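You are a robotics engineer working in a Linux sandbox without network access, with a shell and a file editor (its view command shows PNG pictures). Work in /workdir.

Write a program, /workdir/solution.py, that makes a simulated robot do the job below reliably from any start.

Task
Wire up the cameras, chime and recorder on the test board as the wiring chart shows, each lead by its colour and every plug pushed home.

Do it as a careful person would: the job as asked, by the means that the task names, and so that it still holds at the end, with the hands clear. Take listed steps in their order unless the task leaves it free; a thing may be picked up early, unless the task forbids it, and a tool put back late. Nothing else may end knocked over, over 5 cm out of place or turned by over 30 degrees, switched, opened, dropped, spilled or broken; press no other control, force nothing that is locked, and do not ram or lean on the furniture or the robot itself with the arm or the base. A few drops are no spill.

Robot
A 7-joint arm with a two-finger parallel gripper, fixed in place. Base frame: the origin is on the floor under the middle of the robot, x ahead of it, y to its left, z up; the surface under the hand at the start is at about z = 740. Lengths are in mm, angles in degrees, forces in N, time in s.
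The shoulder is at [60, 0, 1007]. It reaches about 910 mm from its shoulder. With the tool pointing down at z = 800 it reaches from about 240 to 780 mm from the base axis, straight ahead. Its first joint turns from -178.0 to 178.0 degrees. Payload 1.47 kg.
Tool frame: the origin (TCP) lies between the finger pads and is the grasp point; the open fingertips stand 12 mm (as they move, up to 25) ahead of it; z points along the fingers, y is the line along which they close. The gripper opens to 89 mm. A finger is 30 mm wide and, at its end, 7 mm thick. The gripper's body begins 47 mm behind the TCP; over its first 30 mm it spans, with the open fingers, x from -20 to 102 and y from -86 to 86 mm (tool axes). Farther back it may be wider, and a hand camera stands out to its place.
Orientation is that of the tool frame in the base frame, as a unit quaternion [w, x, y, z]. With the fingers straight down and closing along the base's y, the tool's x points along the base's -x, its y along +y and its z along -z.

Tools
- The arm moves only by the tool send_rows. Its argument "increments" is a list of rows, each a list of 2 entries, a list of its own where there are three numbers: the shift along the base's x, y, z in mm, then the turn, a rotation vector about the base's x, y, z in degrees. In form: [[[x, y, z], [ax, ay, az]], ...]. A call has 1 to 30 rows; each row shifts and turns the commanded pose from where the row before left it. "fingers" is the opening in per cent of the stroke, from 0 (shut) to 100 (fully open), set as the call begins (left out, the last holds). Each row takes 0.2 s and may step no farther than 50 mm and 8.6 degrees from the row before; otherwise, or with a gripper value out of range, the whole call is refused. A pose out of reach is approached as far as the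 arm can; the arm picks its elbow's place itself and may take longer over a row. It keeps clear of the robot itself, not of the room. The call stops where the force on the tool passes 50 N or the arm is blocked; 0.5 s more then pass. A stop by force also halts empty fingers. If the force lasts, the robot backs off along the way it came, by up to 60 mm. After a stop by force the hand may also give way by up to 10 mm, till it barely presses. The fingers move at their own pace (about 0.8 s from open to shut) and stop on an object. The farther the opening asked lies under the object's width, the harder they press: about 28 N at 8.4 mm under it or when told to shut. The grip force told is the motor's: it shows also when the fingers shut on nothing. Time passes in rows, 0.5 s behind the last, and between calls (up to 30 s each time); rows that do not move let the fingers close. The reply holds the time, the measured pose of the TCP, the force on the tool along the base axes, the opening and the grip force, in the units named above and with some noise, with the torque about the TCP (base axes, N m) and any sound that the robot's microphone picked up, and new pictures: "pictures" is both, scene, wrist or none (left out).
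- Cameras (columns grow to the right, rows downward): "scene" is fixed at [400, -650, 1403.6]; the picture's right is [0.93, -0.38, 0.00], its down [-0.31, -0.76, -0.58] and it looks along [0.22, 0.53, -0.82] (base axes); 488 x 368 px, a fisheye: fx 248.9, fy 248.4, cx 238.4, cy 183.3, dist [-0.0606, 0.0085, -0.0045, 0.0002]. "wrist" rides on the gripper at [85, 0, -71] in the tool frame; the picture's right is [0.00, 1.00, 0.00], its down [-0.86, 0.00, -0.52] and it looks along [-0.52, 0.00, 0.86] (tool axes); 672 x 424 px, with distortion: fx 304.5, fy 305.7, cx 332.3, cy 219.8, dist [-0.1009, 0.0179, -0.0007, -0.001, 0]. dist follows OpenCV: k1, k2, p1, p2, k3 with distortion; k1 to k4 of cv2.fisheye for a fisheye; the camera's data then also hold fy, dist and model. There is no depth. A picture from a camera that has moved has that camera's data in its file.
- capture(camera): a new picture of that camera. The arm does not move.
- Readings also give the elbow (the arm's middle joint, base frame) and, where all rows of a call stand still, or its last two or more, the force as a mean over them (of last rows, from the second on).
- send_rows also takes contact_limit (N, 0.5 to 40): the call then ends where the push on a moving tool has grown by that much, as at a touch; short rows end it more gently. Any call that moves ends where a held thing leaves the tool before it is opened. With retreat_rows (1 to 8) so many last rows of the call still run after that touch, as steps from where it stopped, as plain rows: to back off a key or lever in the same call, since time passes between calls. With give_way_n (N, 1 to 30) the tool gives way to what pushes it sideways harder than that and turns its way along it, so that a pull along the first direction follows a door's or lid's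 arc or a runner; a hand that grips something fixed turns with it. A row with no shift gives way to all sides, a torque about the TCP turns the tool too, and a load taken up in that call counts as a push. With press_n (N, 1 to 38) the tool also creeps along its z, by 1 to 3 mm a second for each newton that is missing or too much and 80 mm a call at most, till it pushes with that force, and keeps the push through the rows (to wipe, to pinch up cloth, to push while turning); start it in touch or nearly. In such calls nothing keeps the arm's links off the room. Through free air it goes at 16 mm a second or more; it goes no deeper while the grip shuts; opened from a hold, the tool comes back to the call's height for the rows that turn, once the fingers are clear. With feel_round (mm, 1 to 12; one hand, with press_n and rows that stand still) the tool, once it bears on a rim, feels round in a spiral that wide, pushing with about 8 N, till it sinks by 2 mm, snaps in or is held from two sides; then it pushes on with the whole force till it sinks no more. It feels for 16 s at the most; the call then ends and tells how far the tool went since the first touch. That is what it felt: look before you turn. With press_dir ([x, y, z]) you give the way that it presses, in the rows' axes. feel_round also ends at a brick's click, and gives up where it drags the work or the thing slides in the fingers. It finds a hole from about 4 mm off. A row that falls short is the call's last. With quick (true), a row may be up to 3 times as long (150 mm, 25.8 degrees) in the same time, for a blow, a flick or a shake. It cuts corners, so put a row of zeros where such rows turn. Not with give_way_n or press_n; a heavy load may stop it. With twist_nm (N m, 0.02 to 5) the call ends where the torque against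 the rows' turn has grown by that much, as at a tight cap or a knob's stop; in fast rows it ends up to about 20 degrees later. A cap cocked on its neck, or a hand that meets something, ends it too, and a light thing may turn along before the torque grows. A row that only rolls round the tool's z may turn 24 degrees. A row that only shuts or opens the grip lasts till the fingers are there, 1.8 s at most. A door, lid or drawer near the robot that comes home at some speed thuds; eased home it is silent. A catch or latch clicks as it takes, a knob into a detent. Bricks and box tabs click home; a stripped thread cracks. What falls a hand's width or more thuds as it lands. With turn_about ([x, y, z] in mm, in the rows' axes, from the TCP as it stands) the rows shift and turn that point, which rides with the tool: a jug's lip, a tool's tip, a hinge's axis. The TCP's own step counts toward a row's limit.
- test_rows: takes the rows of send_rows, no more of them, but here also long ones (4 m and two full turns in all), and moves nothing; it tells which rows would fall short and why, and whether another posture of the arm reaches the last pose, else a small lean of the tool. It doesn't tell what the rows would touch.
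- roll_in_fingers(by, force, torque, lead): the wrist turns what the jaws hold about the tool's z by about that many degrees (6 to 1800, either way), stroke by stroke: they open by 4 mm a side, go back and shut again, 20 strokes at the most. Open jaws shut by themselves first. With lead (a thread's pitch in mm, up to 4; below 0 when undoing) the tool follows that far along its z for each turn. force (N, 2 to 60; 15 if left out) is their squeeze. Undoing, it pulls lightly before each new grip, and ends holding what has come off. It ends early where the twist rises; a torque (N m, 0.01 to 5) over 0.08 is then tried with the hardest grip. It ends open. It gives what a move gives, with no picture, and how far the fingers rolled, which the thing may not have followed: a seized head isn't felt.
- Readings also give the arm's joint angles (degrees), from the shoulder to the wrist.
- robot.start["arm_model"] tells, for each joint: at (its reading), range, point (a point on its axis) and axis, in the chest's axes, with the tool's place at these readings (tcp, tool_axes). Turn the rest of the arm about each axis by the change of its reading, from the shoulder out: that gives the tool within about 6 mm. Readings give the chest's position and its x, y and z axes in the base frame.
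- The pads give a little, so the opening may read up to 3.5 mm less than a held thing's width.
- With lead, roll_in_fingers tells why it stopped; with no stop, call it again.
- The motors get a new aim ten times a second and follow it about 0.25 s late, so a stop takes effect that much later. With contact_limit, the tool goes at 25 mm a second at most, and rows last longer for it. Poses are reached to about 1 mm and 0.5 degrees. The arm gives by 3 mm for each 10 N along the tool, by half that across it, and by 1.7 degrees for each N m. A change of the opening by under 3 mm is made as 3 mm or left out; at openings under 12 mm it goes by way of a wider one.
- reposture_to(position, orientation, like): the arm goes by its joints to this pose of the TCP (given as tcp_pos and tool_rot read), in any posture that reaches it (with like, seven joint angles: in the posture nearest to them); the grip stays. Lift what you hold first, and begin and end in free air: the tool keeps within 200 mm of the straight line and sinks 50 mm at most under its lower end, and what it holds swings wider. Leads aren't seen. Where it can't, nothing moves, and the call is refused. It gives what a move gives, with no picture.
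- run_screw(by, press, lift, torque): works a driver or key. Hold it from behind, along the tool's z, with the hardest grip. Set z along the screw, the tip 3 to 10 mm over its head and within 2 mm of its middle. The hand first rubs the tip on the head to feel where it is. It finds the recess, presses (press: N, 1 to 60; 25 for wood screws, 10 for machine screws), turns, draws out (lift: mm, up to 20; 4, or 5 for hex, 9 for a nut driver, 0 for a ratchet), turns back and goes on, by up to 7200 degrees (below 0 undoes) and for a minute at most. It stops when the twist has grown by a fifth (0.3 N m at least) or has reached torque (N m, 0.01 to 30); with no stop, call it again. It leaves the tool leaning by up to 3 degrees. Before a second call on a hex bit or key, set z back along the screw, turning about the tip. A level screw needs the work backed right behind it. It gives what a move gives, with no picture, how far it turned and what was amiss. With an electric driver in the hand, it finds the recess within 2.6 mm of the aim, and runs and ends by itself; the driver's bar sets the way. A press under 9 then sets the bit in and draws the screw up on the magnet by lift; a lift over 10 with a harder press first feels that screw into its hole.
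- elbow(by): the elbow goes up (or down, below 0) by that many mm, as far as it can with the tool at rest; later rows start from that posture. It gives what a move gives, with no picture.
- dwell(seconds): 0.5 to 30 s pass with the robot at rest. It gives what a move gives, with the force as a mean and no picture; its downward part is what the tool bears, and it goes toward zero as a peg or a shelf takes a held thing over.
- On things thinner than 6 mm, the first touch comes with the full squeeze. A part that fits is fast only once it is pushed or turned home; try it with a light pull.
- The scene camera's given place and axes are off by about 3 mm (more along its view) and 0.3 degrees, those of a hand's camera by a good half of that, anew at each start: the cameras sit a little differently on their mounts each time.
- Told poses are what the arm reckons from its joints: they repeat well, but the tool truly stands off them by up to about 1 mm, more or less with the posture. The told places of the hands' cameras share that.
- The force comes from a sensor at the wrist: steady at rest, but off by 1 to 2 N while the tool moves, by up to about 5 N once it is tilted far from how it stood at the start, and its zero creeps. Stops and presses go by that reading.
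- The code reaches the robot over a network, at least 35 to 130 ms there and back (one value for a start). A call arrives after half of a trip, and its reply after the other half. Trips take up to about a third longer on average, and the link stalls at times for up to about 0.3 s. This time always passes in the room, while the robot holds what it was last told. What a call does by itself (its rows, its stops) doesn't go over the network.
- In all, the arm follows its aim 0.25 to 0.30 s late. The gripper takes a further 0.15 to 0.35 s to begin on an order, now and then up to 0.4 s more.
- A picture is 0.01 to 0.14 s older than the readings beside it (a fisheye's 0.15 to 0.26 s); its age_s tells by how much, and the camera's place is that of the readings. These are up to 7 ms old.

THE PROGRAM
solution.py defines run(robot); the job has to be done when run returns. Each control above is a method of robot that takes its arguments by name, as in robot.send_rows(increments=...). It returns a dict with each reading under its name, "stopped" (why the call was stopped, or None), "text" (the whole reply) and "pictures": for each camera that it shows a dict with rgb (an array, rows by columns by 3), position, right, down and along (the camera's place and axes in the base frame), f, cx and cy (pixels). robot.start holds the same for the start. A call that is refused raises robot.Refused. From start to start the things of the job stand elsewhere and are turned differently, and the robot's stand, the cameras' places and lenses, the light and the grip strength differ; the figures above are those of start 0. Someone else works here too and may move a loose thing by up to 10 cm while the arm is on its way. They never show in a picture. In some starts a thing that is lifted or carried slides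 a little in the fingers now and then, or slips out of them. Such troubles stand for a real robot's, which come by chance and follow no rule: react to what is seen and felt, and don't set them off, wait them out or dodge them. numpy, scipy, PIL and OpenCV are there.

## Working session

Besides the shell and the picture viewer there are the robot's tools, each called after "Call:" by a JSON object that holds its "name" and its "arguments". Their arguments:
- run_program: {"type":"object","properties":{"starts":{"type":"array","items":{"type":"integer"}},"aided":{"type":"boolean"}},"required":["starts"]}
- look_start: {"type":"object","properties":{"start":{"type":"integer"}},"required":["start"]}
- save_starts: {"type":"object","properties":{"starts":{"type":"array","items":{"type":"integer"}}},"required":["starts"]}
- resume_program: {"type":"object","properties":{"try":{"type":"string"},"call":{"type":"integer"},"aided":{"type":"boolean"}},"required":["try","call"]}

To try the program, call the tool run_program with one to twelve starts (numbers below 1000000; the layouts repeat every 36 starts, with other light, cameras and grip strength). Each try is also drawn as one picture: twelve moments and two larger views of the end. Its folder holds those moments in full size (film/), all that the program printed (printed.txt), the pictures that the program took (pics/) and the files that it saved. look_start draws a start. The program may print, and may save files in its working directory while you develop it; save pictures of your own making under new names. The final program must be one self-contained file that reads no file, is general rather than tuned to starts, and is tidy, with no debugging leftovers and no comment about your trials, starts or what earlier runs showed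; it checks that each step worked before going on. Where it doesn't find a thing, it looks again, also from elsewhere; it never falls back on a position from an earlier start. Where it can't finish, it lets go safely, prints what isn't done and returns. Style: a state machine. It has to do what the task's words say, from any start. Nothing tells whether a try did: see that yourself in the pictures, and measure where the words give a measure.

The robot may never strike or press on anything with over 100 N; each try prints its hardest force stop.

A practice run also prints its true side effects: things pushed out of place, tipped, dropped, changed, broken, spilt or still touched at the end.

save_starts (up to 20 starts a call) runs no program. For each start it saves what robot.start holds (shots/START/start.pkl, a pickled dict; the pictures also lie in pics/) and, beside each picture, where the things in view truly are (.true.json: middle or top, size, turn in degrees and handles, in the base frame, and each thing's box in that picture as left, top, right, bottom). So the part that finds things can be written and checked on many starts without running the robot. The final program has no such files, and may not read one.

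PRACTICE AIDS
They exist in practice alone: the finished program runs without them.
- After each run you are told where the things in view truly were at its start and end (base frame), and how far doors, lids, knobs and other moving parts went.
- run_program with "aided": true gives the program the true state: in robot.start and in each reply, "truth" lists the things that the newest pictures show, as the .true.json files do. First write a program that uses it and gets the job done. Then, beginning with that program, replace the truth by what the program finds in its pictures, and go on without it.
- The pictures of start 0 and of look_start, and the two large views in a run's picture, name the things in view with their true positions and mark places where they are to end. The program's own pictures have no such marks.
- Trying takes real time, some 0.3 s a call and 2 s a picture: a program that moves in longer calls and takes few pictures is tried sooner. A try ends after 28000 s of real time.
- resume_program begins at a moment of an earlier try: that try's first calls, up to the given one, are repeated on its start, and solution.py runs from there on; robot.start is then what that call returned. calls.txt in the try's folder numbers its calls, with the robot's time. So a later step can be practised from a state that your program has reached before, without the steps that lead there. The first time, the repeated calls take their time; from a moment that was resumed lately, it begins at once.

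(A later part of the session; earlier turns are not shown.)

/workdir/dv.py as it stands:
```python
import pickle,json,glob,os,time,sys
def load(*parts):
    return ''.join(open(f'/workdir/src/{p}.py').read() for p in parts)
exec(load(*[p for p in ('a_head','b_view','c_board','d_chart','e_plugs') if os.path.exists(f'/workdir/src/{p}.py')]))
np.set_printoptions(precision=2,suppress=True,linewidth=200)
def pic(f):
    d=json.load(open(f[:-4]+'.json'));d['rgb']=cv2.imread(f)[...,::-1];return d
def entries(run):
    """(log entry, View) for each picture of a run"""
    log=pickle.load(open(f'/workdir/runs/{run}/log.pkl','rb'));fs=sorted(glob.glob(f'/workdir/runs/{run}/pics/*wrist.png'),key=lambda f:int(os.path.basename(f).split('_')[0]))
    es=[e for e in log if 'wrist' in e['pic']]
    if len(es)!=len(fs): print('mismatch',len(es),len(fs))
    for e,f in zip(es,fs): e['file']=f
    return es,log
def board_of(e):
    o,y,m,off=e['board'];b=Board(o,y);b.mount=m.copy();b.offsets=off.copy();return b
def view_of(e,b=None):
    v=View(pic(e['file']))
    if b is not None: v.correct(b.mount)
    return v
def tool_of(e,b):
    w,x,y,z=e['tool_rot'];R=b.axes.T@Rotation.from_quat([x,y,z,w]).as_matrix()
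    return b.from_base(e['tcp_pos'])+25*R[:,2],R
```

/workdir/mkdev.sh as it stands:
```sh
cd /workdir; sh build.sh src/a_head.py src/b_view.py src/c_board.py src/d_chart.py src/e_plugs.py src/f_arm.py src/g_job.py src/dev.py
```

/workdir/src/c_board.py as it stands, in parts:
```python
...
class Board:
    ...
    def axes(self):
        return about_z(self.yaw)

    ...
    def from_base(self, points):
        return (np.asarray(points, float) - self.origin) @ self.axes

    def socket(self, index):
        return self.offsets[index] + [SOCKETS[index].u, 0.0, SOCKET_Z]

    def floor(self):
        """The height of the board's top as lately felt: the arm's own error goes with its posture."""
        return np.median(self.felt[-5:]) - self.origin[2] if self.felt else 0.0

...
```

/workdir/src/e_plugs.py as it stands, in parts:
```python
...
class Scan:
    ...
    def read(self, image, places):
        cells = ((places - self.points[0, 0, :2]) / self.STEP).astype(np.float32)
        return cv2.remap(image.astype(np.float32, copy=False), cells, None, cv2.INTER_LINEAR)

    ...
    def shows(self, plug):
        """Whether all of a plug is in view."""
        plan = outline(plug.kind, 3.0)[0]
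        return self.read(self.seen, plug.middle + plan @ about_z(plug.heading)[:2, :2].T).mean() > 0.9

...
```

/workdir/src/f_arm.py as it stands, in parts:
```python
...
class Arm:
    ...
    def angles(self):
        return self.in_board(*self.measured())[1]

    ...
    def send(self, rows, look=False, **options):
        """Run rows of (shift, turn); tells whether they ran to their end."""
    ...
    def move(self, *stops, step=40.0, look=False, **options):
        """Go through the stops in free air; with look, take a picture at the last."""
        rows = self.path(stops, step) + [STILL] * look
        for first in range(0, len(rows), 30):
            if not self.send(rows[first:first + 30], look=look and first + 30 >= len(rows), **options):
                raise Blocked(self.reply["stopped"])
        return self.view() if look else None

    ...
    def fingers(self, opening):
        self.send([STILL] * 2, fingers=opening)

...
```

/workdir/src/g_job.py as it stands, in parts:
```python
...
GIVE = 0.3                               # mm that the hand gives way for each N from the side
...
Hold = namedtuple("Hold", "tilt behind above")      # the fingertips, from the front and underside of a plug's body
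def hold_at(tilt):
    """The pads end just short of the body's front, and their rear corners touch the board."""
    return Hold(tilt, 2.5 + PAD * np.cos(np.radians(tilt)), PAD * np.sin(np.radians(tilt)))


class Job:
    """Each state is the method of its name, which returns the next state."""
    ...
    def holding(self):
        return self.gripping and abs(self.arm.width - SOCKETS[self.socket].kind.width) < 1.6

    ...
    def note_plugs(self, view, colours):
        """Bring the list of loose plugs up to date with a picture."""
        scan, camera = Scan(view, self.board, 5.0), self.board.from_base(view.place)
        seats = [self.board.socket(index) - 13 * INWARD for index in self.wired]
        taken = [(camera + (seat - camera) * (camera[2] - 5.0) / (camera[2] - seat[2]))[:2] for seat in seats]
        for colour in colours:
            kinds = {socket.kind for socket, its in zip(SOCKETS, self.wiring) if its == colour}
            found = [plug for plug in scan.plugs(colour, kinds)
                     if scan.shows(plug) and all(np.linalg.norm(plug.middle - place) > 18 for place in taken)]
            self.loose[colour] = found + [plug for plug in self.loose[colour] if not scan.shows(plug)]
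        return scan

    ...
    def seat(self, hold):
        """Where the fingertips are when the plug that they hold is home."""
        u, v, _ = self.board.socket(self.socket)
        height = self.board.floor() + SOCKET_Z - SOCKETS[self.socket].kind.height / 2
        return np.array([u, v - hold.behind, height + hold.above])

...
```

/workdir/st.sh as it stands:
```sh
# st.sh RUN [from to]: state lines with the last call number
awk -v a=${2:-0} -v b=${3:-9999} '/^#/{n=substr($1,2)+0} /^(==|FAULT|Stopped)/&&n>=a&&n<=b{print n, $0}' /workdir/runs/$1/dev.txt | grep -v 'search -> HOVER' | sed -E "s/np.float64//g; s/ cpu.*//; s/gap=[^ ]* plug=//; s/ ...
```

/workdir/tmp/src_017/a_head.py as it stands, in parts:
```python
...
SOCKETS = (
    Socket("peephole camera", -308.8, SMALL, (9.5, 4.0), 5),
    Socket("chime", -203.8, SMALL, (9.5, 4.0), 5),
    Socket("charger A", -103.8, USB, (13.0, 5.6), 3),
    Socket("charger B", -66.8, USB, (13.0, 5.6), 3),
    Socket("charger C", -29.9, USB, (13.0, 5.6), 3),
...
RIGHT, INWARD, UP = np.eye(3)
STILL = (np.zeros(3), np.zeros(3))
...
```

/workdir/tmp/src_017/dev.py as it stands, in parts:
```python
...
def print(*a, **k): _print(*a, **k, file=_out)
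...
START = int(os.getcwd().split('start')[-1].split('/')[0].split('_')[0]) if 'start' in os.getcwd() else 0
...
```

View /workdir/tmp/c.png

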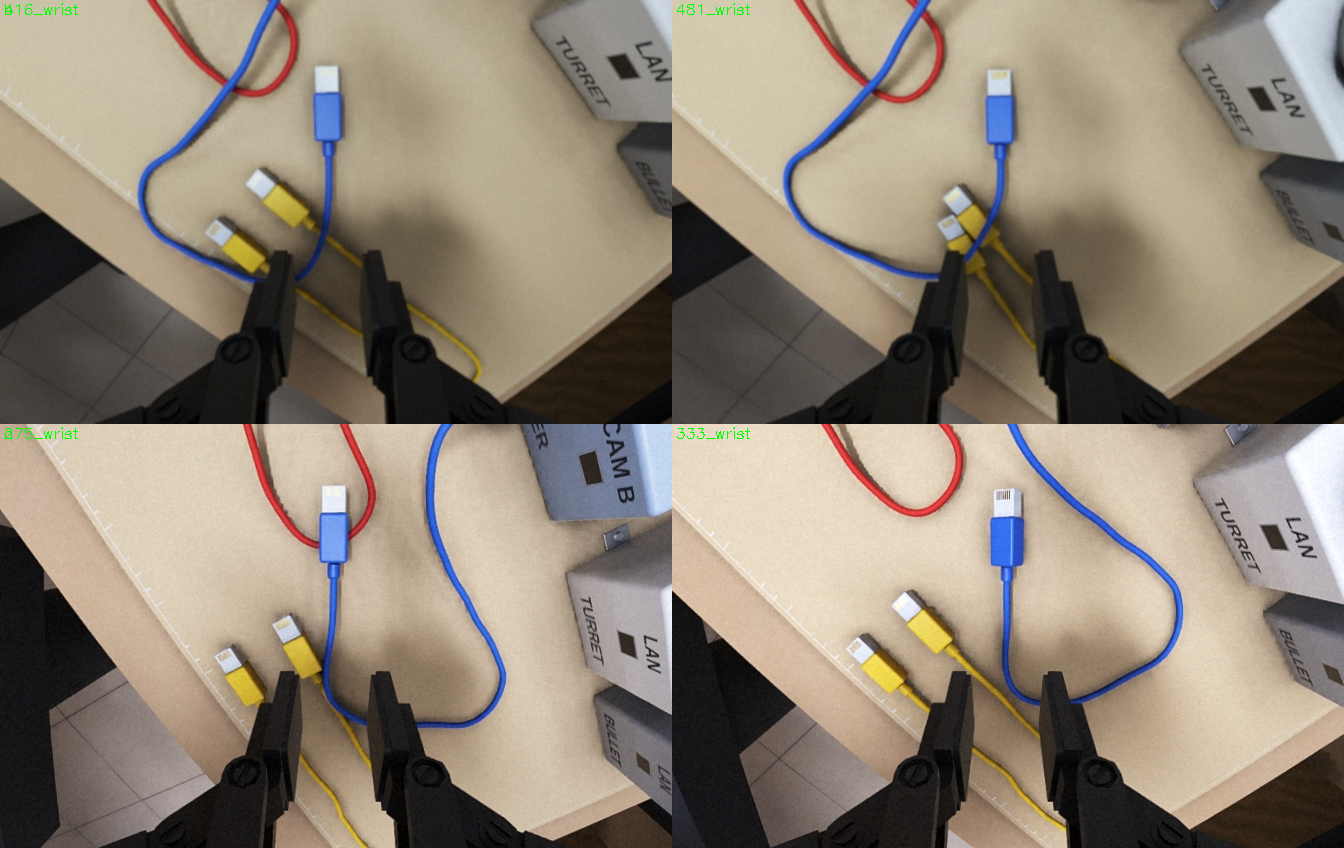

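```bash
cd /workdir && cat > t35.py <<'E'
# t35.py RUN a b : moment about the nose tip during pushes
from dv import *
def show(run,a,b_):
    log=pickle.load(open(f'runs/{run}/log.pkl','rb'))
    for e in log[a:b_+1]:
        if 'tcp_pos' not in e: continue
        b=board_of(e);F,R=tool_of(e,b);s=e['lead'][1];k=SOCKETS[s].kind
        f=b.axes.T@e['wrist_force'];tq=b.axes.T@e['wrist_torque'];tcp=b.from_base(e['tcp_pos'])
        hole=b.socket(s)+[0,2,b.floor()]
        M=tq-np.cross((hole-tcp)/1000,f)
        print(e['n'],F.round(1),'tilt',round(np.degrees(np.arccos(-R[2,2])),1),'f',f.round(1),'tq',tq.round(2),'Mhole',(M*1000).round(0),'snap' if 'snap' in e['text'] else '')
a=sys.argv[1:]
for r,x,y in zip(a[::3],a[1::3],a[2::3]): print(r);show(r,int(x),int(y))
E
python t35.py 022_start4 380 387 022_start35 239 246 021_start0 144 151 021_start0 172 177;  grep -n "insert -> CHECK blue s9" -B9 runs/021_start4/dev.txt | cut -c1-20 | head -3
```

```text
022_start4
380 [323.  -33.2  37.3] tilt 20.1 f [-0.4  0.1 -0.2] tq [ 0.03 -0.06  0.  ] Mhole [ 35. -65. -15.] 
381 [322.8 -22.5  38. ] tilt 20.0 f [-2.8 -6.9  2.3] tq [0.06 0.09 0.1 ] Mhole [151.  26.   7.] 
382 [322.7 -22.3  38.3] tilt 19.4 f [ -4.7 -15.5   3.7] tq [-0.09  0.12  0.13] Mhole [156.   8. -23.] 
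383 [322.7 -21.9  38.3] tilt 19.5 f [ -5.  -19.4   3.5] tq [-0.14  0.1   0.12] Mhole [209. -20. -39.] 
384 [322.6 -21.5  38.3] tilt 19.5 f [ -5.  -24.1   4.1] tq [-0.28  0.11  0.14] Mhole [167. -13. -15.] 
385 [322.4 -21.2  38.1] tilt 19.9 f [ -3.7 -25.5   3. ] tq [-0.32  0.04  0.14] Mhole [187. -50.  36.] 
386 [321.7 -21.6  37.9] tilt 20.7 f [ 3.8 -7.8 -2.3] tq [-0.06 -0.01 -0.13] Mhole [199.  72.   4.] 
387 [321.8 -21.7  38. ] tilt 20.5 f [ 4.4 -2.3 -3.6] tq [-0.01 -0.07 -0.16] Mhole [156.  27. -15.] 
022_start35
239 [322.7 -33.2  40.3] tilt 11.9 f [-0.1  0.3  0.4] tq [-0.04 -0.02 -0.01] Mhole [-59. -25. -16.] 
240 [323.1 -27.4  38.1] tilt 11.2 f [-1.8 -9.1  0.7] tq [-0.23  0.05  0.03] Mhole [-32.   6. -32.] 
241 [323.2 -27.   37.9] tilt 11.8 f [ -2.2 -15.1   4.4] tq [-0.3   0.08  0.08] Mhole [-80.  30.  -0.] 
242 [323.  -22.7  38.2] tilt 11.8 f [ -2.7 -20.9   5.2] tq [-0.37  0.16  0.04] Mhole [-14.  96. -42.] 
243 [323.1 -22.4  38.1] tilt 11.8 f [ -3.  -24.5   4.6] tq [-0.47  0.05  0.1 ] Mhole [ -9. -25.   5.] 
244 [323.1 -22.2  38.3] tilt 11.5 f [ -1.5 -25.5   2.7] tq [-0.52  0.02  0.04] Mhole [ 37. -16.  -7.] 
245 [322.8 -22.2  37.7] tilt 13.1 f [ 5.5 -1.  -8.2] tq [-0.21 -0.04 -0.19] Mhole [ 56.  87. -25.] 
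246 [322.9 -22.3  37.9] tilt 12.7 f [ 2.6  0.2 -5.2] tq [-0.09 -0.02 -0.12] Mhole [ 58.  41. -42.] 
021_start0
144 [ 99.3 -33.3  32. ] tilt 2.9 f [ 0.4 -0.1 -0.4] tq [0.03 0.04 0.01] Mhole [46. 51. 25.] 
145 [ 99.1 -24.1  32. ] tilt 2.5 f [ 0.5 -8.7  2.8] tq [-0.05  0.06  0.02] Mhole [40. 73. 33.] 
146 [ 99.1 -23.4  32. ] tilt 2.6 f [ -0.7 -15.8   4.5] tq [-0.11 -0.01  0.03] Mhole [ 68. -28.  10.] 
147 [ 99.2 -22.4  32. ] tilt 2.7 f [ -0.6 -21.6   6.4] tq [-0.31 -0.01  0.02] Mhole [-64. -26.   2.] 
148 [ 99.2 -21.9  32.1] tilt 2.5 f [  0.1 -23.    4.8] tq [-0.41  0.01  0.05] Mhole [-91.  15.  49.] 
149 [ 99.1 -21.2  32. ] tilt 2.6 f [ -0.1 -26.2   4.8] tq [-0.4   0.08  0.05] Mhole [-16.  82.  46.] 
150 [ 98.8 -21.6  33.6] tilt 4.2 f [  1.6  -3.1 -12.3] tq [-0.32 -0.02 -0.04] Mhole [58.  7.  1.] 
151 [ 98.6 -21.7  34.2] tilt 3.3 f [ 0.9 -0.2 -9.1] tq [-0.21  0.05  0.  ] Mhole [28. 65. 23.] 
021_start0
172 [322.7 -33.   34.6] tilt 12.0 f [ 0.4 -0.4 -0.1] tq [0.05 0.05 0.02] Mhole [62. 58. 37.] 
173 [323.  -23.1  35.2] tilt 11.8 f [-1.1 -5.5  2.1] tq [0.05 0.12 0.08] Mhole [105.  96.  45.] 
174 [322.9 -20.5  35.1] tilt 11.4 f [ -2.9 -15.5   5.5] tq [-0.01  0.16  0.13] Mhole [169.  93.  50.] 
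175 [322.8 -16.4  34.8] tilt 11.7 f [ -3.3 -21.9   6.1] tq [-0.18  0.16  0.14] Mhole [137.  85.  61.] snap
176 [322.6 -16.5  34.7] tilt 12.3 f [ 3.1 -2.8 -4.3] tq [-0.11 -0.   -0.04] Mhole [49. 64. 35.] 
177 [322.6 -16.4  34.6] tilt 12.6 f [ 2.8 -1.9 -3.3] tq [-0.04  0.03 -0.03] Mhole [76. 85. 36.] 
204-== grasp -> INSE
205-#171 t399 insert
206-#172 t403 insert
```

```bash
cd /workdir
cat > src/variants.py <<'E'
STARTS = [290, 292, 304, 320, 300, 301, 302, 303, 305, 306, 307, 308]
IDX = STARTS.index(START); STRAT = IDX % 4
print('VARIANT', IDX, 'strat', STRAT); _print('strat', STRAT)
class DevJob(Job):
    faulted = set()
    def once(self, key):
        new = key not in self.faulted; self.faulted.add(key)
        return new
    def best_hold(self):
        self.nominal = Job.best_hold(self)
        self.pitch = 0
        if self.once(('pitch', self.socket)):
            self.pitch = [8, -8, 5, -5, -11, 11][(self.socket + IDX // 4 * 2 + IDX) % 6]
        print('PITCH', self.socket, self.pitch)
        return hold_at(self.nominal.tilt - self.pitch) if self.pitch < 0 else hold_at(max(self.nominal.tilt - self.pitch, 3))
    def insert(self):
        if self.pitch:
            k = SOCKETS[self.socket].kind; h = self.hold
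            lever = h.behind + k.nose
            self.hold = Hold(h.tilt + self.pitch, h.behind, h.above - lever * np.sin(np.radians(self.pitch)))
        return Job.insert(self)
    def push(self, feel):
        arm, nose = self.arm, SOCKETS[self.socket].kind.nose
        ahead, rim, unloaded = self.hold.behind + nose, self.seat(self.hold)[1] - nose, arm.force
        steps = []
        def press(force, rock=0, gain=GIVE, yaw=0):
            shift = np.clip(gain * (arm.force - unloaded) * [1, 0, 1], -2.5, 2.5)
            turn = (self.hold.tilt + rock - arm.angles[1]) * RIGHT + yaw * UP
            n = 3 if rock else 2
            arm.press(force, ahead, [(shift / n, turn / n)] * n + [STILL] * 3)
            steps.append((force, rock, round(arm.tip[1] - rim - nose, 1)))
        arm.heard = ""
        snapped = lambda: "snap" in arm.heard
        arm.send([STILL], look=True)
        if feel:
            arm.press(20, ahead, [STILL] * 3, feel_round=4)
        missed = False
        for force in (10, 16, 20, 23):
            missed = force > 16 and arm.tip[1] < rim + 1.0
            if snapped() or missed or not self.holding(): break
            press(force, gain=0.55 if STRAT == 3 else GIVE)
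        rock = 0
        if not snapped() and not missed:
            self.robot.capture(camera='wrist')
            if STRAT in (0, 3):
                for rock in (4, -4, 8, -8, 12, -12):
                    press(23, rock)
                    if snapped() or not self.holding(): break
            elif STRAT == 1:
                for force in (26, 30, 34, 37):
                    press(force)
                    if snapped() or not self.holding(): break
            elif arm.tip[1] > rim + 3.5:
                press(1); press(1)
                arm.fingers(int((SOCKETS[self.socket].kind.width + 7) / 0.89))
                self.hold = self.nominal
                tip = self.seat(self.hold); tip[1] = arm.tip[1]
                arm.move((tip, (90, self.hold.tilt)))
                arm.fingers(0); steps.append('regrip')
                arm.send([STILL], look=True)
                for force in (12, 18, 22, 26):
                    press(force)
                    if snapped() or not self.holding(): break
        print('RESULT', STRAT, 's', self.socket, 'pitch', self.pitch, 'tilt', self.hold.tilt, 'feel', feel, 'snap' if snapped() else 'missed' if missed else 'JAM', [tuple(float(v) for v in x) if x != 'regrip' else x for x in steps])
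        press(1, rock); press(1, rock)
        return snapped()
E
python - <<'E'
p='/workdir/src/g_job.py';s=open(p).read()
s=s.replace('''                     if scan.shows(plug) and all(''','''                     if plug.score > 0.7 and scan.shows(plug) and all(''')
open(p,'w').write(s)
E
sh mkdev.sh
```

```text
(no output)
```

Call:
{"name": "run_program", "arguments": {"starts": [290,292,304,320,300,301,302,303,305,306,307,308], "aided": true}}

```text
start 290: the program ran to its end; ended at 1345 s after 633 calls; force stops 6, the hardest at 67 N; side effects: none; picture: runs/023_start290/film.png
truly, at the start (base frame, mm): black lead middle [278.0, 612.0, 750.0]; black usb plug middle [214.0, 708.0, 752.0], turned 43.0 degrees; white lead middle [219.0, 557.0, 750.0]; white usb plug middle [155.0, 654.0, 752.0], turned 43.0 degrees; red lead middle [420.0, 402.0, 750.0]; red usb plug middle [356.0, 499.0, 752.0], turned 43.0 degrees; red round plug middle [327.0, 472.0, 753.0], turned 43.0 degrees; blue lead middle [620.0, 248.0, 751.0]; blue network plug middle [554.0, 347.0, 754.0], turned 43.0 degrees; blue network plug middle [525.0, 319.0, 754.0], turned 43.0 degrees; yellow lead middle [561.0, 193.0, 751.0]; yellow network plug middle [496.0, 292.0, 754.0], turned 43.0 degrees; yellow network plug middle [467.0, 264.0, 754.0], turned 43.0 degrees
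truly, at the end (base frame, mm): black lead middle [343.0, 604.0, 770.0]; black usb plug middle [453.0, 568.0, 786.0], turned -46.0 degrees; black small usb plug middle [281.0, 738.0, 786.0], turned -44.0 degrees; white lead middle [315.0, 549.0, 766.0]; white usb plug middle [427.0, 594.0, 786.0], turned -45.0 degrees; white small usb plug middle [356.0, 664.0, 786.0], turned -43.0 degrees; red lead middle [458.0, 445.0, 763.0]; red usb plug middle [479.0, 542.0, 786.0], turned -45.0 degrees; red round plug middle [537.0, 484.0, 786.0], turned 139.0 degrees; blue lead middle [650.0, 320.0, 766.0]; blue network plug middle [573.0, 453.0, 786.0], turned -44.0 degrees; blue network plug middle [732.0, 295.0, 786.0], turned -45.0 degrees; yellow lead middle [618.0, 307.0, 766.0]; yellow network plug middle [604.0, 422.0, 786.0], turned -45.0 degrees; yellow network plug middle [668.0, 359.0, 786.0], turned -45.0 degrees; test board middle [467.0, 485.0, 799.0], turned -45.0 degrees
truly, parts that move: light switch rocker turns from -7 (shut) to 7 (open) degrees: 7 at the start, 7 to 7 on the way, 7 at the end
strat 0
wired 10 {'find_board': 2, 'hover': 21, 'grasp': 18, 'lay_down': 8, 'reseat': 0, 'resight': 8, 'recover': 7}

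start 292: the program ran to its end; ended at 1885 s after 789 calls; force stops 0; side effects: none; picture: runs/023_start292/film.png
truly, at the start (base frame, mm): black lead middle [366.0, 490.0, 750.0]; white lead middle [309.0, 434.0, 750.0]; red lead middle [514.0, 285.0, 750.0]; red usb plug middle [447.0, 380.0, 752.0], turned 45.0 degrees; red round plug middle [419.0, 352.0, 753.0], turned 45.0 degrees; blue lead middle [719.0, 137.0, 751.0]; blue network plug middle [650.0, 233.0, 754.0], turned 45.0 degrees; blue network plug middle [622.0, 205.0, 754.0], turned 45.0 degrees; yellow lead middle [662.0, 80.0, 751.0]; yellow network plug middle [594.0, 177.0, 754.0], turned 45.0 degrees; yellow network plug middle [565.0, 149.0, 754.0], turned 45.0 degrees; test board middle [545.0, 360.0, 799.0], turned -45.0 degrees
truly, at the end (base frame, mm): black lead middle [349.0, 529.0, 763.0]; black usb plug middle [356.0, 547.0, 757.0], turned 92.0 degrees; black small usb plug middle [382.0, 640.0, 786.0], turned -47.0 degrees; white lead middle [414.0, 451.0, 766.0]; white usb plug middle [527.0, 495.0, 786.0], turned -46.0 degrees; white small usb plug middle [457.0, 565.0, 786.0], turned -44.0 degrees; red lead middle [580.0, 329.0, 767.0]; red usb plug middle [580.0, 441.0, 786.0], turned -42.0 degrees; red round plug middle [637.0, 385.0, 786.0], turned -46.0 degrees; blue lead middle [633.0, 253.0, 761.0]; blue network plug middle [554.0, 272.0, 757.0], turned 2.0 degrees; blue network plug middle [673.0, 353.0, 786.0], turned -45.0 degrees; yellow lead middle [651.0, 221.0, 766.0]; yellow network plug middle [767.0, 257.0, 786.0], turned -45.0 degrees; yellow network plug middle [704.0, 322.0, 786.0], turned -45.0 degrees; test board middle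 [567.0, 385.0, 799.0], turned -45.0 degrees
strat 1
wired 8 {'find_board': 4, 'hover': 29, 'grasp': 25, 'lay_down': 9, 'reseat': 0, 'resight': 17, 'recover': 15}

start 304: the program ran to its end; ended at 1060 s after 438 calls; force stops 0; side effects: none; picture: runs/023_start304/film.png
truly, at the start (base frame, mm): black lead middle [262.0, 618.0, 750.0]; white lead middle [203.0, 563.0, 750.0]; red lead middle [404.0, 408.0, 750.0]; red usb plug middle [340.0, 506.0, 752.0], turned 43.0 degrees; red round plug middle [311.0, 478.0, 753.0], turned 43.0 degrees; blue lead middle [603.0, 254.0, 751.0]; blue network plug middle [538.0, 353.0, 754.0], turned 43.0 degrees; blue network plug middle [509.0, 325.0, 754.0], turned 43.0 degrees; yellow lead middle [545.0, 199.0, 751.0]; yellow network plug middle [480.0, 298.0, 754.0], turned 43.0 degrees; yellow network plug middle [451.0, 271.0, 754.0], turned 43.0 degrees; test board middle [436.0, 483.0, 799.0], turned -47.0 degrees
truly, at the end (base frame, mm): black lead middle [337.0, 616.0, 767.0]; black usb plug middle [443.0, 579.0, 786.0], turned -45.0 degrees; black small usb plug middle [272.0, 750.0, 786.0], turned -44.0 degrees; white lead middle [312.0, 555.0, 766.0]; white usb plug middle [425.0, 587.0, 763.0], turned -59.0 degrees; white small usb plug middle [346.0, 675.0, 786.0], turned -44.0 degrees; red lead middle [452.0, 439.0, 766.0]; red usb plug middle [469.0, 553.0, 786.0], turned -45.0 degrees; red round plug middle [526.0, 496.0, 786.0], turned -46.0 degrees; blue lead middle [635.0, 331.0, 758.0]; blue network plug middle [563.0, 463.0, 786.0], turned -44.0 degrees; blue network plug middle [706.0, 301.0, 756.0], turned -47.0 degrees; yellow lead middle [597.0, 319.0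, 758.0]; yellow network plug middle [594.0, 433.0, 786.0], turned -45.0 degrees; yellow network plug middle [642.0, 362.0, 756.0], turned -66.0 degrees; test board middle [456.0, 496.0, 799.0], turned -45.0 degrees
strat 2
wired 7 {'find_board': 1, 'hover': 17, 'grasp': 13, 'lay_down': 1, 'reseat': 0, 'resight': 5, 'recover': 4}

start 320: the program ran to its end; ended at 865 s after 384 calls; force stops 2, the hardest at 55 N; side effects: none; picture: runs/023_start320/film.png
truly, at the start (base frame, mm): black lead middle [197.0, 625.0, 750.0]; black usb plug middle [132.0, 721.0, 752.0], turned 44.0 degrees; black small usb plug middle [103.0, 694.0, 752.0], turned 44.0 degrees; white lead middle [139.0, 570.0, 750.0]; red lead middle [341.0, 417.0, 750.0]; red usb plug middle [276.0, 513.0, 752.0], turned 44.0 degrees; red round plug middle [247.0, 486.0, 753.0], turned 44.0 degrees; blue lead middle [542.0, 265.0, 751.0]; blue network plug middle [476.0, 363.0, 754.0], turned 44.0 degrees; blue network plug middle [447.0, 335.0, 754.0], turned 44.0 degrees; yellow lead middle [485.0, 210.0, 751.0]; yellow network plug middle [418.0, 308.0, 754.0], turned 44.0 degrees; yellow network plug middle [389.0, 280.0, 754.0], turned 44.0 degrees; test board middle [373.0, 492.0, 799.0], turned -46.0 degrees
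truly, at the end (base frame, mm): black lead middle [264.0, 620.0, 767.0]; black usb plug middle [369.0, 582.0, 786.0], turned -47.0 degrees; black small usb plug middle [199.0, 752.0, 786.0], turned -43.0 degrees; white lead middle [233.0, 564.0, 763.0]; white usb plug middle [344.0, 608.0, 786.0], turned -45.0 degrees; white small usb plug middle [273.0, 678.0, 786.0], turned -44.0 degrees; red lead middle [403.0, 443.0, 766.0]; red usb plug middle [396.0, 555.0, 786.0], turned -43.0 degrees; red round plug middle [453.0, 498.0, 786.0], turned -46.0 degrees; blue lead middle [532.0, 354.0, 758.0]; blue network plug middle [489.0, 466.0, 786.0], turned -45.0 degrees; blue network plug middle [540.0, 395.0, 754.0], turned -22.0 degrees; yellow lead middle [534.0, 320.0, 767.0]; yellow network plug middle [520.0, 435.0, 786.0], turned -44.0 degrees; yellow network plug middle [583.0, 371.0, 787.0], turned -45.0 degrees; test board middle [383.0, 499.0, 799.0], turned -45.0 degrees
truly, parts that move: light switch rocker turns from -7 (shut) to 7 (open) degrees: 7 at the start, 7 to 7 on the way, 7 at the end
strat 3
wired 9 {'find_board': 1, 'hover': 19, 'grasp': 14, 'lay_down': 2, 'reseat': 0, 'resight': 3, 'recover': 2}

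start 300: the program ran to its end; ended at 1283 s after 545 calls; force stops 0; side effects: none; picture: runs/023_start300/film.png
truly, at the start (base frame, mm): black lead middle [307.0, 507.0, 750.0]; black usb plug middle [237.0, 600.0, 752.0], turned 47.0 degrees; black small usb plug middle [210.0, 571.0, 752.0], turned 47.0 degrees; white lead middle [252.0, 449.0, 750.0]; white usb plug middle [182.0, 542.0, 752.0], turned 47.0 degrees; white small usb plug middle [155.0, 513.0, 752.0], turned 47.0 degrees; red lead middle [460.0, 306.0, 750.0]; red usb plug middle [391.0, 399.0, 752.0], turned 47.0 degrees; red round plug middle [364.0, 370.0, 753.0], turned 47.0 degrees; blue lead middle [669.0, 164.0, 751.0]; blue network plug middle [598.0, 259.0, 754.0], turned 47.0 degrees; blue network plug middle [571.0, 229.0, 754.0], turned 47.0 degrees; yellow lead middle [614.0, 106.0, 751.0]; yellow network plug middle [543.0, 200.0, 754.0], turned 47.0 degrees; yellow network plug middle [516.0, 171.0, 754.0], turned 47.0 degrees
truly, at the end (base frame, mm): black lead middle [374.0, 512.0, 769.0]; black usb plug middle [477.0, 474.0, 786.0], turned -46.0 degrees; black small usb plug middle [307.0, 643.0, 786.0], turned -41.0 degrees; white lead middle [341.0, 455.0, 765.0]; white usb plug middle [452.0, 500.0, 786.0], turned -45.0 degrees; white small usb plug middle [381.0, 570.0, 786.0], turned -44.0 degrees; red lead middle [484.0, 347.0, 766.0]; red usb plug middle [504.0, 448.0, 786.0], turned -45.0 degrees; red round plug middle [561.0, 390.0, 785.0], turned -50.0 degrees; blue lead middle [672.0, 226.0, 766.0]; blue network plug middle [597.0, 358.0, 786.0], turned -44.0 degrees; blue network plug middle [756.0, 200.0, 786.0], turned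 -45.0 degrees; yellow lead middle [642.0, 212.0, 765.0]; yellow network plug middle [628.0, 327.0, 786.0], turned -45.0 degrees; yellow network plug middle [692.0, 264.0, 786.0], turned -45.0 degrees; test board middle [491.0, 391.0, 799.0], turned -45.0 degrees
strat 0
wired 10 {'find_board': 2, 'hover': 18, 'grasp': 15, 'lay_down': 5, 'reseat': 0, 'resight': 5, 'recover': 5}

start 301: the program ran to its end; ended at 1554 s after 630 calls; force stops 0; side effects: none; picture: runs/023_start301/film.png
truly, at the start (base frame, mm): black lead middle [305.0, 582.0, 750.0]; black usb plug middle [241.0, 679.0, 752.0], turned 43.0 degrees; black small usb plug middle [212.0, 651.0, 752.0], turned 43.0 degrees; white lead middle [247.0, 527.0, 750.0]; white usb plug middle [182.0, 624.0, 752.0], turned 43.0 degrees; white small usb plug middle [154.0, 596.0, 752.0], turned 43.0 degrees; red lead middle [447.0, 373.0, 750.0]; red usb plug middle [383.0, 470.0, 752.0], turned 43.0 degrees; red round plug middle [354.0, 442.0, 753.0], turned 43.0 degrees; blue lead middle [647.0, 219.0, 751.0]; blue network plug middle [582.0, 317.0, 754.0], turned 43.0 degrees; blue network plug middle [553.0, 290.0, 754.0], turned 43.0 degrees; yellow lead middle [589.0, 164.0, 751.0]; yellow network plug middle [523.0, 263.0, 754.0], turned 43.0 degrees; yellow network plug middle [494.0, 235.0, 754.0], turned 43.0 degrees; test board middle [480.0, 447.0, 799.0], turned -47.0 degrees
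truly, at the end (base frame, mm): black lead middle [308.0, 554.0, 756.0]; black usb plug middle [332.0, 613.0, 758.0], turned -15.0 degrees; black small usb plug middle [228.0, 631.0, 754.0], turned -6.0 degrees; white lead middle [347.0, 517.0, 767.0]; white usb plug middle [460.0, 561.0, 786.0], turned -46.0 degrees; white small usb plug middle [390.0, 632.0, 786.0], turned -45.0 degrees; red lead middle [511.0, 397.0, 767.0]; red usb plug middle [512.0, 507.0, 786.0], turned -44.0 degrees; red round plug middle [568.0, 450.0, 786.0], turned -47.0 degrees; blue lead middle [577.0, 278.0, 760.0]; blue network plug middle [599.0, 412.0, 785.0], turned -45.0 degrees; blue network plug middle [561.0, 310.0, 758.0], turned 2.0 degrees; yellow lead middle [604.0, 167.0, 751.0]; yellow network plug middle [528.0, 261.0, 754.0], turned 46.0 degrees; yellow network plug middle [513.0, 236.0, 754.0], turned 44.0 degrees; test board middle [498.0, 451.0, 799.0], turned -46.0 degrees
truly, parts that move: light switch rocker turns from -7 (shut) to 7 (open) degrees: 7 at the start, 7 to 7 on the way, 7 at the end
strat 1
wired 4 {'find_board': 3, 'hover': 37, 'grasp': 25, 'lay_down': 9, 'reseat': 0, 'resight': 14, 'recover': 15}

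start 302: the program ran to its end; ended at 1697 s after 751 calls; force stops 0; side effects: none; picture: runs/023_start302/film.png
truly, at the start (base frame, mm): black lead middle [334.0, 476.0, 750.0]; black usb plug middle [270.0, 573.0, 752.0], turned 43.0 degrees; black small usb plug middle [241.0, 545.0, 752.0], turned 43.0 degrees; white lead middle [275.0, 421.0, 750.0]; white usb plug middle [211.0, 518.0, 752.0], turned 43.0 degrees; white small usb plug middle [182.0, 490.0, 752.0], turned 43.0 degrees; red lead middle [476.0, 266.0, 750.0]; red usb plug middle [412.0, 363.0, 752.0], turned 43.0 degrees; red round plug middle [382.0, 336.0, 753.0], turned 43.0 degrees; blue lead middle [676.0, 112.0, 751.0]; blue network plug middle [610.0, 211.0, 754.0], turned 43.0 degrees; blue network plug middle [581.0, 183.0, 754.0], turned 43.0 degrees; yellow lead middle [617.0, 57.0, 751.0]; yellow network plug middle [552.0, 156.0, 754.0], turned 43.0 degrees; yellow network plug middle [523.0, 128.0, 754.0], turned 43.0 degrees
truly, at the end (base frame, mm): black lead middle [341.0, 465.0, 760.0]; black usb plug middle [392.0, 415.0, 756.0], turned -49.0 degrees; black small usb plug middle [343.0, 608.0, 786.0], turned -48.0 degrees; white lead middle [374.0, 422.0, 764.0]; white usb plug middle [488.0, 463.0, 786.0], turned -46.0 degrees; white small usb plug middle [418.0, 533.0, 786.0], turned -44.0 degrees; red lead middle [522.0, 297.0, 766.0]; red usb plug middle [541.0, 410.0, 786.0], turned -44.0 degrees; red round plug middle [598.0, 353.0, 786.0], turned -46.0 degrees; blue lead middle [706.0, 188.0, 759.0]; blue network plug middle [634.0, 320.0, 786.0], turned -43.0 degrees; blue network plug middle [778.0, 157.0, 755.0], turned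 -48.0 degrees; yellow lead middle [690.0, 180.0, 766.0]; yellow network plug middle [666.0, 290.0, 786.0], turned -45.0 degrees; yellow network plug middle [729.0, 226.0, 786.0], turned -45.0 degrees; test board middle [528.0, 353.0, 799.0], turned -45.0 degrees
truly, parts that move: light switch rocker turns from -7 (shut) to 7 (open) degrees: 7 at the start, 7 to 7 on the way, 7 at the end
strat 2
wired 8 {'find_board': 2, 'hover': 27, 'grasp': 25, 'lay_down': 10, 'reseat': 0, 'resight': 17, 'recover': 12}

start 303: the program ran to its end; ended at 1098 s after 480 calls; force stops 3, the hardest at 54 N; side effects: none; picture: runs/023_start303/film.png
truly, at the start (base frame, mm): black lead middle [208.0, 541.0, 750.0]; black usb plug middle [143.0, 637.0, 752.0], turned 44.0 degrees; black small usb plug middle [114.0, 609.0, 752.0], turned 44.0 degrees; white lead middle [150.0, 486.0, 750.0]; white usb plug middle [85.0, 582.0, 752.0], turned 44.0 degrees; white small usb plug middle [56.0, 554.0, 752.0], turned 44.0 degrees; red lead middle [351.0, 332.0, 750.0]; red usb plug middle [286.0, 428.0, 752.0], turned 44.0 degrees; red round plug middle [257.0, 401.0, 753.0], turned 44.0 degrees; blue lead middle [551.0, 179.0, 751.0]; blue network plug middle [486.0, 277.0, 754.0], turned 44.0 degrees; blue network plug middle [457.0, 249.0, 754.0], turned 44.0 degrees; yellow lead middle [493.0, 124.0, 751.0]; yellow network plug middle [428.0, 222.0, 754.0], turned 44.0 degrees; yellow network plug middle [399.0, 194.0, 754.0], turned 44.0 degrees
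truly, at the end (base frame, mm): black lead middle [282.0, 535.0, 766.0]; black usb plug middle [385.0, 495.0, 786.0], turned -47.0 degrees; black small usb plug middle [214.0, 665.0, 786.0], turned -43.0 degrees; white lead middle [248.0, 478.0, 763.0]; white usb plug middle [359.0, 521.0, 786.0], turned -45.0 degrees; white small usb plug middle [288.0, 591.0, 786.0], turned -44.0 degrees; red lead middle [418.0, 356.0, 766.0]; red usb plug middle [412.0, 468.0, 786.0], turned -43.0 degrees; red round plug middle [468.0, 411.0, 786.0], turned -46.0 degrees; blue lead middle [589.0, 258.0, 763.0]; blue network plug middle [505.0, 380.0, 786.0], turned -44.0 degrees; blue network plug middle [664.0, 221.0, 786.0], turned -45.0 degrees; yellow lead middle [556.0, 238.0, 767.0]; yellow network plug middle [536.0, 349.0, 786.0], turned -44.0 degrees; yellow network plug middle [600.0, 285.0, 786.0], turned -45.0 degrees; test board middle [399.0, 412.0, 799.0], turned -45.0 degrees
strat 3
wired 10 {'find_board': 4, 'hover': 22, 'grasp': 16, 'lay_down': 3, 'reseat': 0, 'resight': 4, 'recover': 3}

start 305: the program ran to its end; ended at 1230 s after 528 calls; force stops 4, the hardest at 66 N; side effects: none; picture: runs/023_start305/film.png
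truly, at the start (base frame, mm): black lead middle [325.0, 535.0, 750.0]; black usb plug middle [259.0, 631.0, 752.0], turned 45.0 degrees; black small usb plug middle [231.0, 603.0, 752.0], turned 45.0 degrees; white lead middle [268.0, 479.0, 750.0]; white usb plug middle [202.0, 575.0, 752.0], turned 45.0 degrees; white small usb plug middle [174.0, 547.0, 752.0], turned 45.0 degrees; red lead middle [472.0, 329.0, 750.0]; red usb plug middle [406.0, 425.0, 752.0], turned 45.0 degrees; red round plug middle [378.0, 397.0, 753.0], turned 45.0 degrees; blue lead middle [676.0, 179.0, 751.0]; blue network plug middle [608.0, 277.0, 754.0], turned 45.0 degrees; blue network plug middle [579.0, 249.0, 754.0], turned 45.0 degrees; yellow lead middle [618.0, 123.0, 751.0]; yellow network plug middle [551.0, 221.0, 754.0], turned 45.0 degrees
truly, at the end (base frame, mm): black lead middle [400.0, 543.0, 768.0]; black usb plug middle [512.0, 510.0, 786.0], turned -45.0 degrees; black small usb plug middle [341.0, 680.0, 786.0], turned -41.0 degrees; white lead middle [375.0, 491.0, 765.0]; white usb plug middle [486.0, 536.0, 786.0], turned -45.0 degrees; white small usb plug middle [415.0, 606.0, 786.0], turned -44.0 degrees; red lead middle [517.0, 384.0, 764.0]; red usb plug middle [539.0, 484.0, 786.0], turned -45.0 degrees; red round plug middle [596.0, 426.0, 786.0], turned -52.0 degrees; blue lead middle [707.0, 263.0, 765.0]; blue network plug middle [632.0, 394.0, 786.0], turned -45.0 degrees; blue network plug middle [790.0, 236.0, 786.0], turned -45.0 degrees; yellow lead middle [677.0, 248.0, 766.0]; yellow network plug middle [663.0, 363.0, 786.0], turned -45.0 degrees; yellow network plug middle [726.0, 300.0, 786.0], turned -45.0 degrees; test board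 middle [525.0, 427.0, 799.0], turned -45.0 degrees
truly, parts that move: light switch rocker turns from -7 (shut) to 7 (open) degrees: 7 at the start, 7 to 7 on the way, 7 at the end
strat 0
wired 10 {'find_board': 2, 'hover': 20, 'grasp': 15, 'lay_down': 5, 'reseat': 0, 'resight': 6, 'recover': 5}

start 306: the program ran to its end; ended at 1568 s after 534 calls; force stops 0; side effects: none; picture: runs/023_start306/film.png
truly, at the start (base frame, mm): black lead middle [228.0, 599.0, 750.0]; black usb plug middle [161.0, 694.0, 752.0], turned 45.0 degrees; black small usb plug middle [133.0, 666.0, 752.0], turned 45.0 degrees; white lead middle [171.0, 543.0, 750.0]; white usb plug middle [104.0, 638.0, 752.0], turned 45.0 degrees; white small usb plug middle [76.0, 610.0, 752.0], turned 45.0 degrees; red lead middle [375.0, 393.0, 750.0]; red usb plug middle [309.0, 488.0, 752.0], turned 45.0 degrees; red round plug middle [280.0, 460.0, 753.0], turned 45.0 degrees; blue lead middle [579.0, 244.0, 751.0]; blue network plug middle [511.0, 341.0, 754.0], turned 45.0 degrees; blue network plug middle [482.0, 313.0, 754.0], turned 45.0 degrees; yellow lead middle [522.0, 187.0, 751.0]; yellow network plug middle [454.0, 284.0, 754.0], turned 45.0 degrees; yellow network plug middle [425.0, 256.0, 754.0], turned 45.0 degrees
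truly, at the end (base frame, mm): black lead middle [246.0, 631.0, 763.0]; black usb plug middle [190.0, 698.0, 757.0], turned 9.0 degrees; black small usb plug middle [230.0, 720.0, 786.0], turned -50.0 degrees; white lead middle [263.0, 531.0, 766.0]; white usb plug middle [376.0, 574.0, 786.0], turned -47.0 degrees; white small usb plug middle [306.0, 645.0, 786.0], turned -44.0 degrees; red lead middle [427.0, 411.0, 767.0]; red usb plug middle [428.0, 521.0, 786.0], turned -45.0 degrees; red round plug middle [484.0, 463.0, 786.0], turned -47.0 degrees; blue lead middle [526.0, 288.0, 756.0]; blue network plug middle [516.0, 425.0, 785.0], turned -41.0 degrees; blue network plug middle [467.0, 319.0, 754.0], turned -4.0 degrees; yellow lead middle [520.0, 176.0, 751.0]; yellow network plug middle [444.0, 263.0, 754.0], turned 43.0 degrees; yellow network plug middle [427.0, 250.0, 754.0], turned 44.0 degrees; test board middle [414.0, 464.0, 799.0], turned -46.0 degrees
strat 1
wired 5 {'find_board': 4, 'hover': 23, 'grasp': 20, 'lay_down': 9, 'reseat': 0, 'resight': 14, 'recover': 15}

start 307: the program ran to its end; ended at 1807 s after 681 calls; force stops 0; side effects: none; picture: runs/023_start307/film.png
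truly, at the start (base frame, mm): black lead middle [224.0, 572.0, 750.0]; black usb plug middle [158.0, 667.0, 752.0], turned 45.0 degrees; black small usb plug middle [130.0, 639.0, 752.0], turned 44.0 degrees; white lead middle [167.0, 516.0, 750.0]; white usb plug middle [101.0, 611.0, 752.0], turned 45.0 degrees; white small usb plug middle [73.0, 583.0, 752.0], turned 44.0 degrees; red lead middle [371.0, 365.0, 750.0]; red usb plug middle [305.0, 461.0, 752.0], turned 45.0 degrees; red round plug middle [276.0, 433.0, 753.0], turned 45.0 degrees; blue lead middle [574.0, 215.0, 751.0]; blue network plug middle [506.0, 313.0, 754.0], turned 45.0 degrees; blue network plug middle [478.0, 285.0, 754.0], turned 44.0 degrees; yellow lead middle [517.0, 159.0, 751.0]; yellow network plug middle [449.0, 257.0, 754.0], turned 45.0 degrees; test board middle [402.0, 441.0, 799.0], turned -45.0 degrees
truly, at the end (base frame, mm): black lead middle [230.0, 574.0, 760.0]; black usb plug middle [281.0, 526.0, 756.0], turned -55.0 degrees; black small usb plug middle [238.0, 713.0, 786.0], turned -49.0 degrees; white lead middle [266.0, 521.0, 758.0]; white usb plug middle [378.0, 560.0, 753.0], turned -45.0 degrees; white small usb plug middle [313.0, 638.0, 786.0], turned -43.0 degrees; red lead middle [419.0, 401.0, 766.0]; red usb plug middle [436.0, 515.0, 786.0], turned -44.0 degrees; red round plug middle [493.0, 458.0, 786.0], turned -46.0 degrees; blue lead middle [603.0, 292.0, 759.0]; blue network plug middle [529.0, 425.0, 786.0], turned -45.0 degrees; blue network plug middle [677.0, 260.0, 755.0], turned -47.0 degrees; yellow lead middle [582.0, 284.0, 767.0]; yellow network plug middle [561.0, 395.0, 786.0], turned -44.0 degrees; yellow network plug middle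 [624.0, 331.0, 786.0], turned -45.0 degrees; test board middle [423.0, 458.0, 799.0], turned -45.0 degrees
truly, parts that move: light switch rocker turns from -7 (shut) to 7 (open) degrees: 7 at the start, 7 to 7 on the way, 7 at the end
strat 2
wired 7 {'find_board': 3, 'hover': 24, 'grasp': 21, 'lay_down': 7, 'reseat': 0, 'resight': 14, 'recover': 9}

start 308: the program ran to its end; ended at 696 s after 320 calls; force stops 0; side effects: none; picture: runs/023_start308/film.png
truly, at the start (base frame, mm): black lead middle [267.0, 408.0, 750.0]; black usb plug middle [202.0, 504.0, 752.0], turned 44.0 degrees; black small usb plug middle [173.0, 476.0, 752.0], turned 44.0 degrees; white lead middle [209.0, 352.0, 750.0]; white usb plug middle [144.0, 448.0, 752.0], turned 44.0 degrees; white small usb plug middle [115.0, 420.0, 752.0], turned 44.0 degrees; red lead middle [411.0, 199.0, 750.0]; red usb plug middle [346.0, 296.0, 752.0], turned 44.0 degrees; red round plug middle [317.0, 268.0, 753.0], turned 44.0 degrees; blue lead middle [613.0, 48.0, 751.0]; blue network plug middle [546.0, 146.0, 754.0], turned 44.0 degrees; blue network plug middle [518.0, 118.0, 754.0], turned 44.0 degrees; yellow lead middle [555.0, -8.0, 751.0]; yellow network plug middle [489.0, 90.0, 754.0], turned 44.0 degrees; yellow network plug middle [460.0, 62.0, 754.0], turned 44.0 degrees; test board middle [443.0, 275.0, 799.0], turned -46.0 degrees
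truly, at the end (base frame, mm): black lead middle [338.0, 404.0, 767.0]; black usb plug middle [443.0, 366.0, 786.0], turned -46.0 degrees; black small usb plug middle [273.0, 536.0, 786.0], turned -43.0 degrees; white lead middle [307.0, 349.0, 763.0]; white usb plug middle [417.0, 392.0, 786.0], turned -46.0 degrees; white small usb plug middle [347.0, 462.0, 786.0], turned -44.0 degrees; red lead middle [478.0, 228.0, 766.0]; red usb plug middle [470.0, 339.0, 786.0], turned -43.0 degrees; red round plug middle [527.0, 283.0, 786.0], turned -46.0 degrees; blue lead middle [641.0, 122.0, 765.0]; blue network plug middle [563.0, 251.0, 786.0], turned -45.0 degrees; blue network plug middle [722.0, 92.0, 786.0], turned -45.0 degrees; yellow lead middle [610.0, 105.0, 766.0]; yellow network plug middle [594.0, 220.0, 786.0], turned -45.0 degrees; yellow network plug middle [658.0, 156.0, 786.0], turned -45.0 degrees; test board middle [457.0, 283.0, 799.0], turned -45.0 degrees
strat 3
wired 10 {'find_board': 1, 'hover': 15, 'grasp': 11, 'lay_down': 1, 'reseat': 0, 'resight': 1, 'recover': 1}
```

```bash
cd /workdir; cp src/variants.py tmp/variants023.py; cat > t36.py <<'E'
import glob,re,collections,sys
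R=collections.defaultdict(list)
for d in sorted(glob.glob(f'/workdir/runs/{sys.argv[1]}_*')):
    for l in open(d+'/dev.txt'):
        if l.startswith('RESULT'):
            w=l.split();st,s,p,t,feel,res=int(w[1]),int(w[3]),int(w[5]),float(w[7]),w[9]=='True',w[10];steps=eval(l[l.index('['):])
            R[st].append((d[-3:],s,p,t,feel,res,steps))
for st in sorted(R):
    print('STRAT',st)
    for p in (-11,-8,-5,0,5,8,11):
        out=[]
        for r in R[st]:
            if r[2]==p and not r[4]:
                last=r[6][-1] if r[6] else None
                out.append(f"s{r[1]}:"+('+%d'%len(r[6]) if r[5]=='snap' else 'M' if r[5]=='missed' else 'J(%s)'%last[2]))
        print(' ',p,' '.join(out))
    print('  feel',collections.Counter((r[2]!=0,r[5]) for r in R[st] if r[4]))
E
python t36.py 023; grep -l "left the tool" runs/023_*/dev.txt
```

```text
STRAT 0
  -11 s4:+7 s4:+7 s4:+7
  -8 s1:+3 s7:+7 s1:+4 s7:+7 s1:+3 s7:+7
  -5 s3:+4 s9:+5 s3:+4 s9:+5 s3:+3 s9:+5
  0 s0:+3 s5:J(-1.0) s5:J(-1.0) s5:J(-1.4) s5:J(-0.9) s5:+2 s6:+3 s5:J(-6.4) s5:J(-2.1) s5:J(-3.5) s5:J(-3.0) s5:+8 s5:M s5:J(-1.1) s5:J(-0.4) s5:J(-0.6) s5:+2
  5 s2:+6 s8:+6 s2:+6 s8:+6 s2:+6 s8:+6
  8 s0:J(-1.2) s6:J(2.9) s0:+4 s6:+8 s0:+6 s6:+6
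  11 s5:J(1.0) s5:J(-1.3) s5:J(0.9)
  feel Counter({(False, 'JAM'): 12, (True, 'JAM'): 4})
STRAT 1
  -11 s3:J(-2.6) s9:J(4.9) s3:J(2.6) s3:J(-2.8)
  -8 s0:+3 s6:J(2.3) s0:M s6:J(3.1) s0:+3 s6:J(-5.1)
  -5 s2:+3 s2:+3 s2:+5
  0 s3:J(2.6) s4:+2 s5:+2 s6:+3 s7:+5 s8:+2 s3:J(3.2) s4:+3 s5:+3 s4:+2 s5:+2
  5 s1:+3 s7:J(-4.2) s1:+3 s1:+3
  8 s5:J(3.0) s5:J(3.6) s5:J(3.2)
  11 s4:J(-0.2) s4:J(3.6) s4:J(-2.8)
  feel Counter({(True, 'JAM'): 10, (False, 'JAM'): 2})
STRAT 2
  -11 s2:J(-5.7) s8:J(2.0) s2:J(-5.6) s8:J(2.1) s2:J(-5.9) s8:J(2.2)
  -8 s5:+9 s5:J(-0.8) s5:+9
  -5 s1:+2 s7:J(2.2) s1:+3 s7:+9 s1:+2 s7:+2
  0 s3:J(-7.1) s3:J(-7.8) s3:J(-7.9) s3:M s3:J(-7.4) s4:+2 s2:+2 s7:+3 s8:+3 s3:+3 s4:+3 s3:J(-7.9) s3:J(-6.9) s3:M s3:M s4:+2 s8:+3
  5 s0:+4 s6:+9 s0:M s6:+10 s0:+4 s6:+10
  8 s4:J(2.1) s4:J(3.2) s4:J(2.7)
  11 s3:J(2.8) s9:J(2.7) s9:J(3.5) s3:J(2.8) s9:J(3.0)
  feel Counter({(False, 'JAM'): 8, (True, 'JAM'): 4, (True, 'snap'): 2, (False, 'missed'): 1})
STRAT 3
  -11 s1:J(-1.3) s7:+7 s1:J(-1.0) s7:+7 s1:J(1.1)
  -8 s4:+5 s4:+5 s4:J(-3.3)
  -5 s0:+3 s6:+5 s0:+3 s6:+5 s0:M s6:+5
  0 s2:+3 s1:+7 s9:+3 s8:+3 s1:+7 s1:+7 s7:+2
  5 s5:+6 s5:+6 s5:+5
  8 s3:+8 s3:+6 s9:+6 s3:+6
  11 s2:J(2.9) s8:J(2.9) s2:+8 s8:+8 s2:+8 s8:+8
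  feel Counter({(True, 'JAM'): 3, (True, 'snap'): 2})
runs/023_start292/dev.txt
runs/023_start301/dev.txt
runs/023_start302/dev.txt
runs/023_start304/dev.txt
runs/023_start306/dev.txt
runs/023_start307/dev.txt
```

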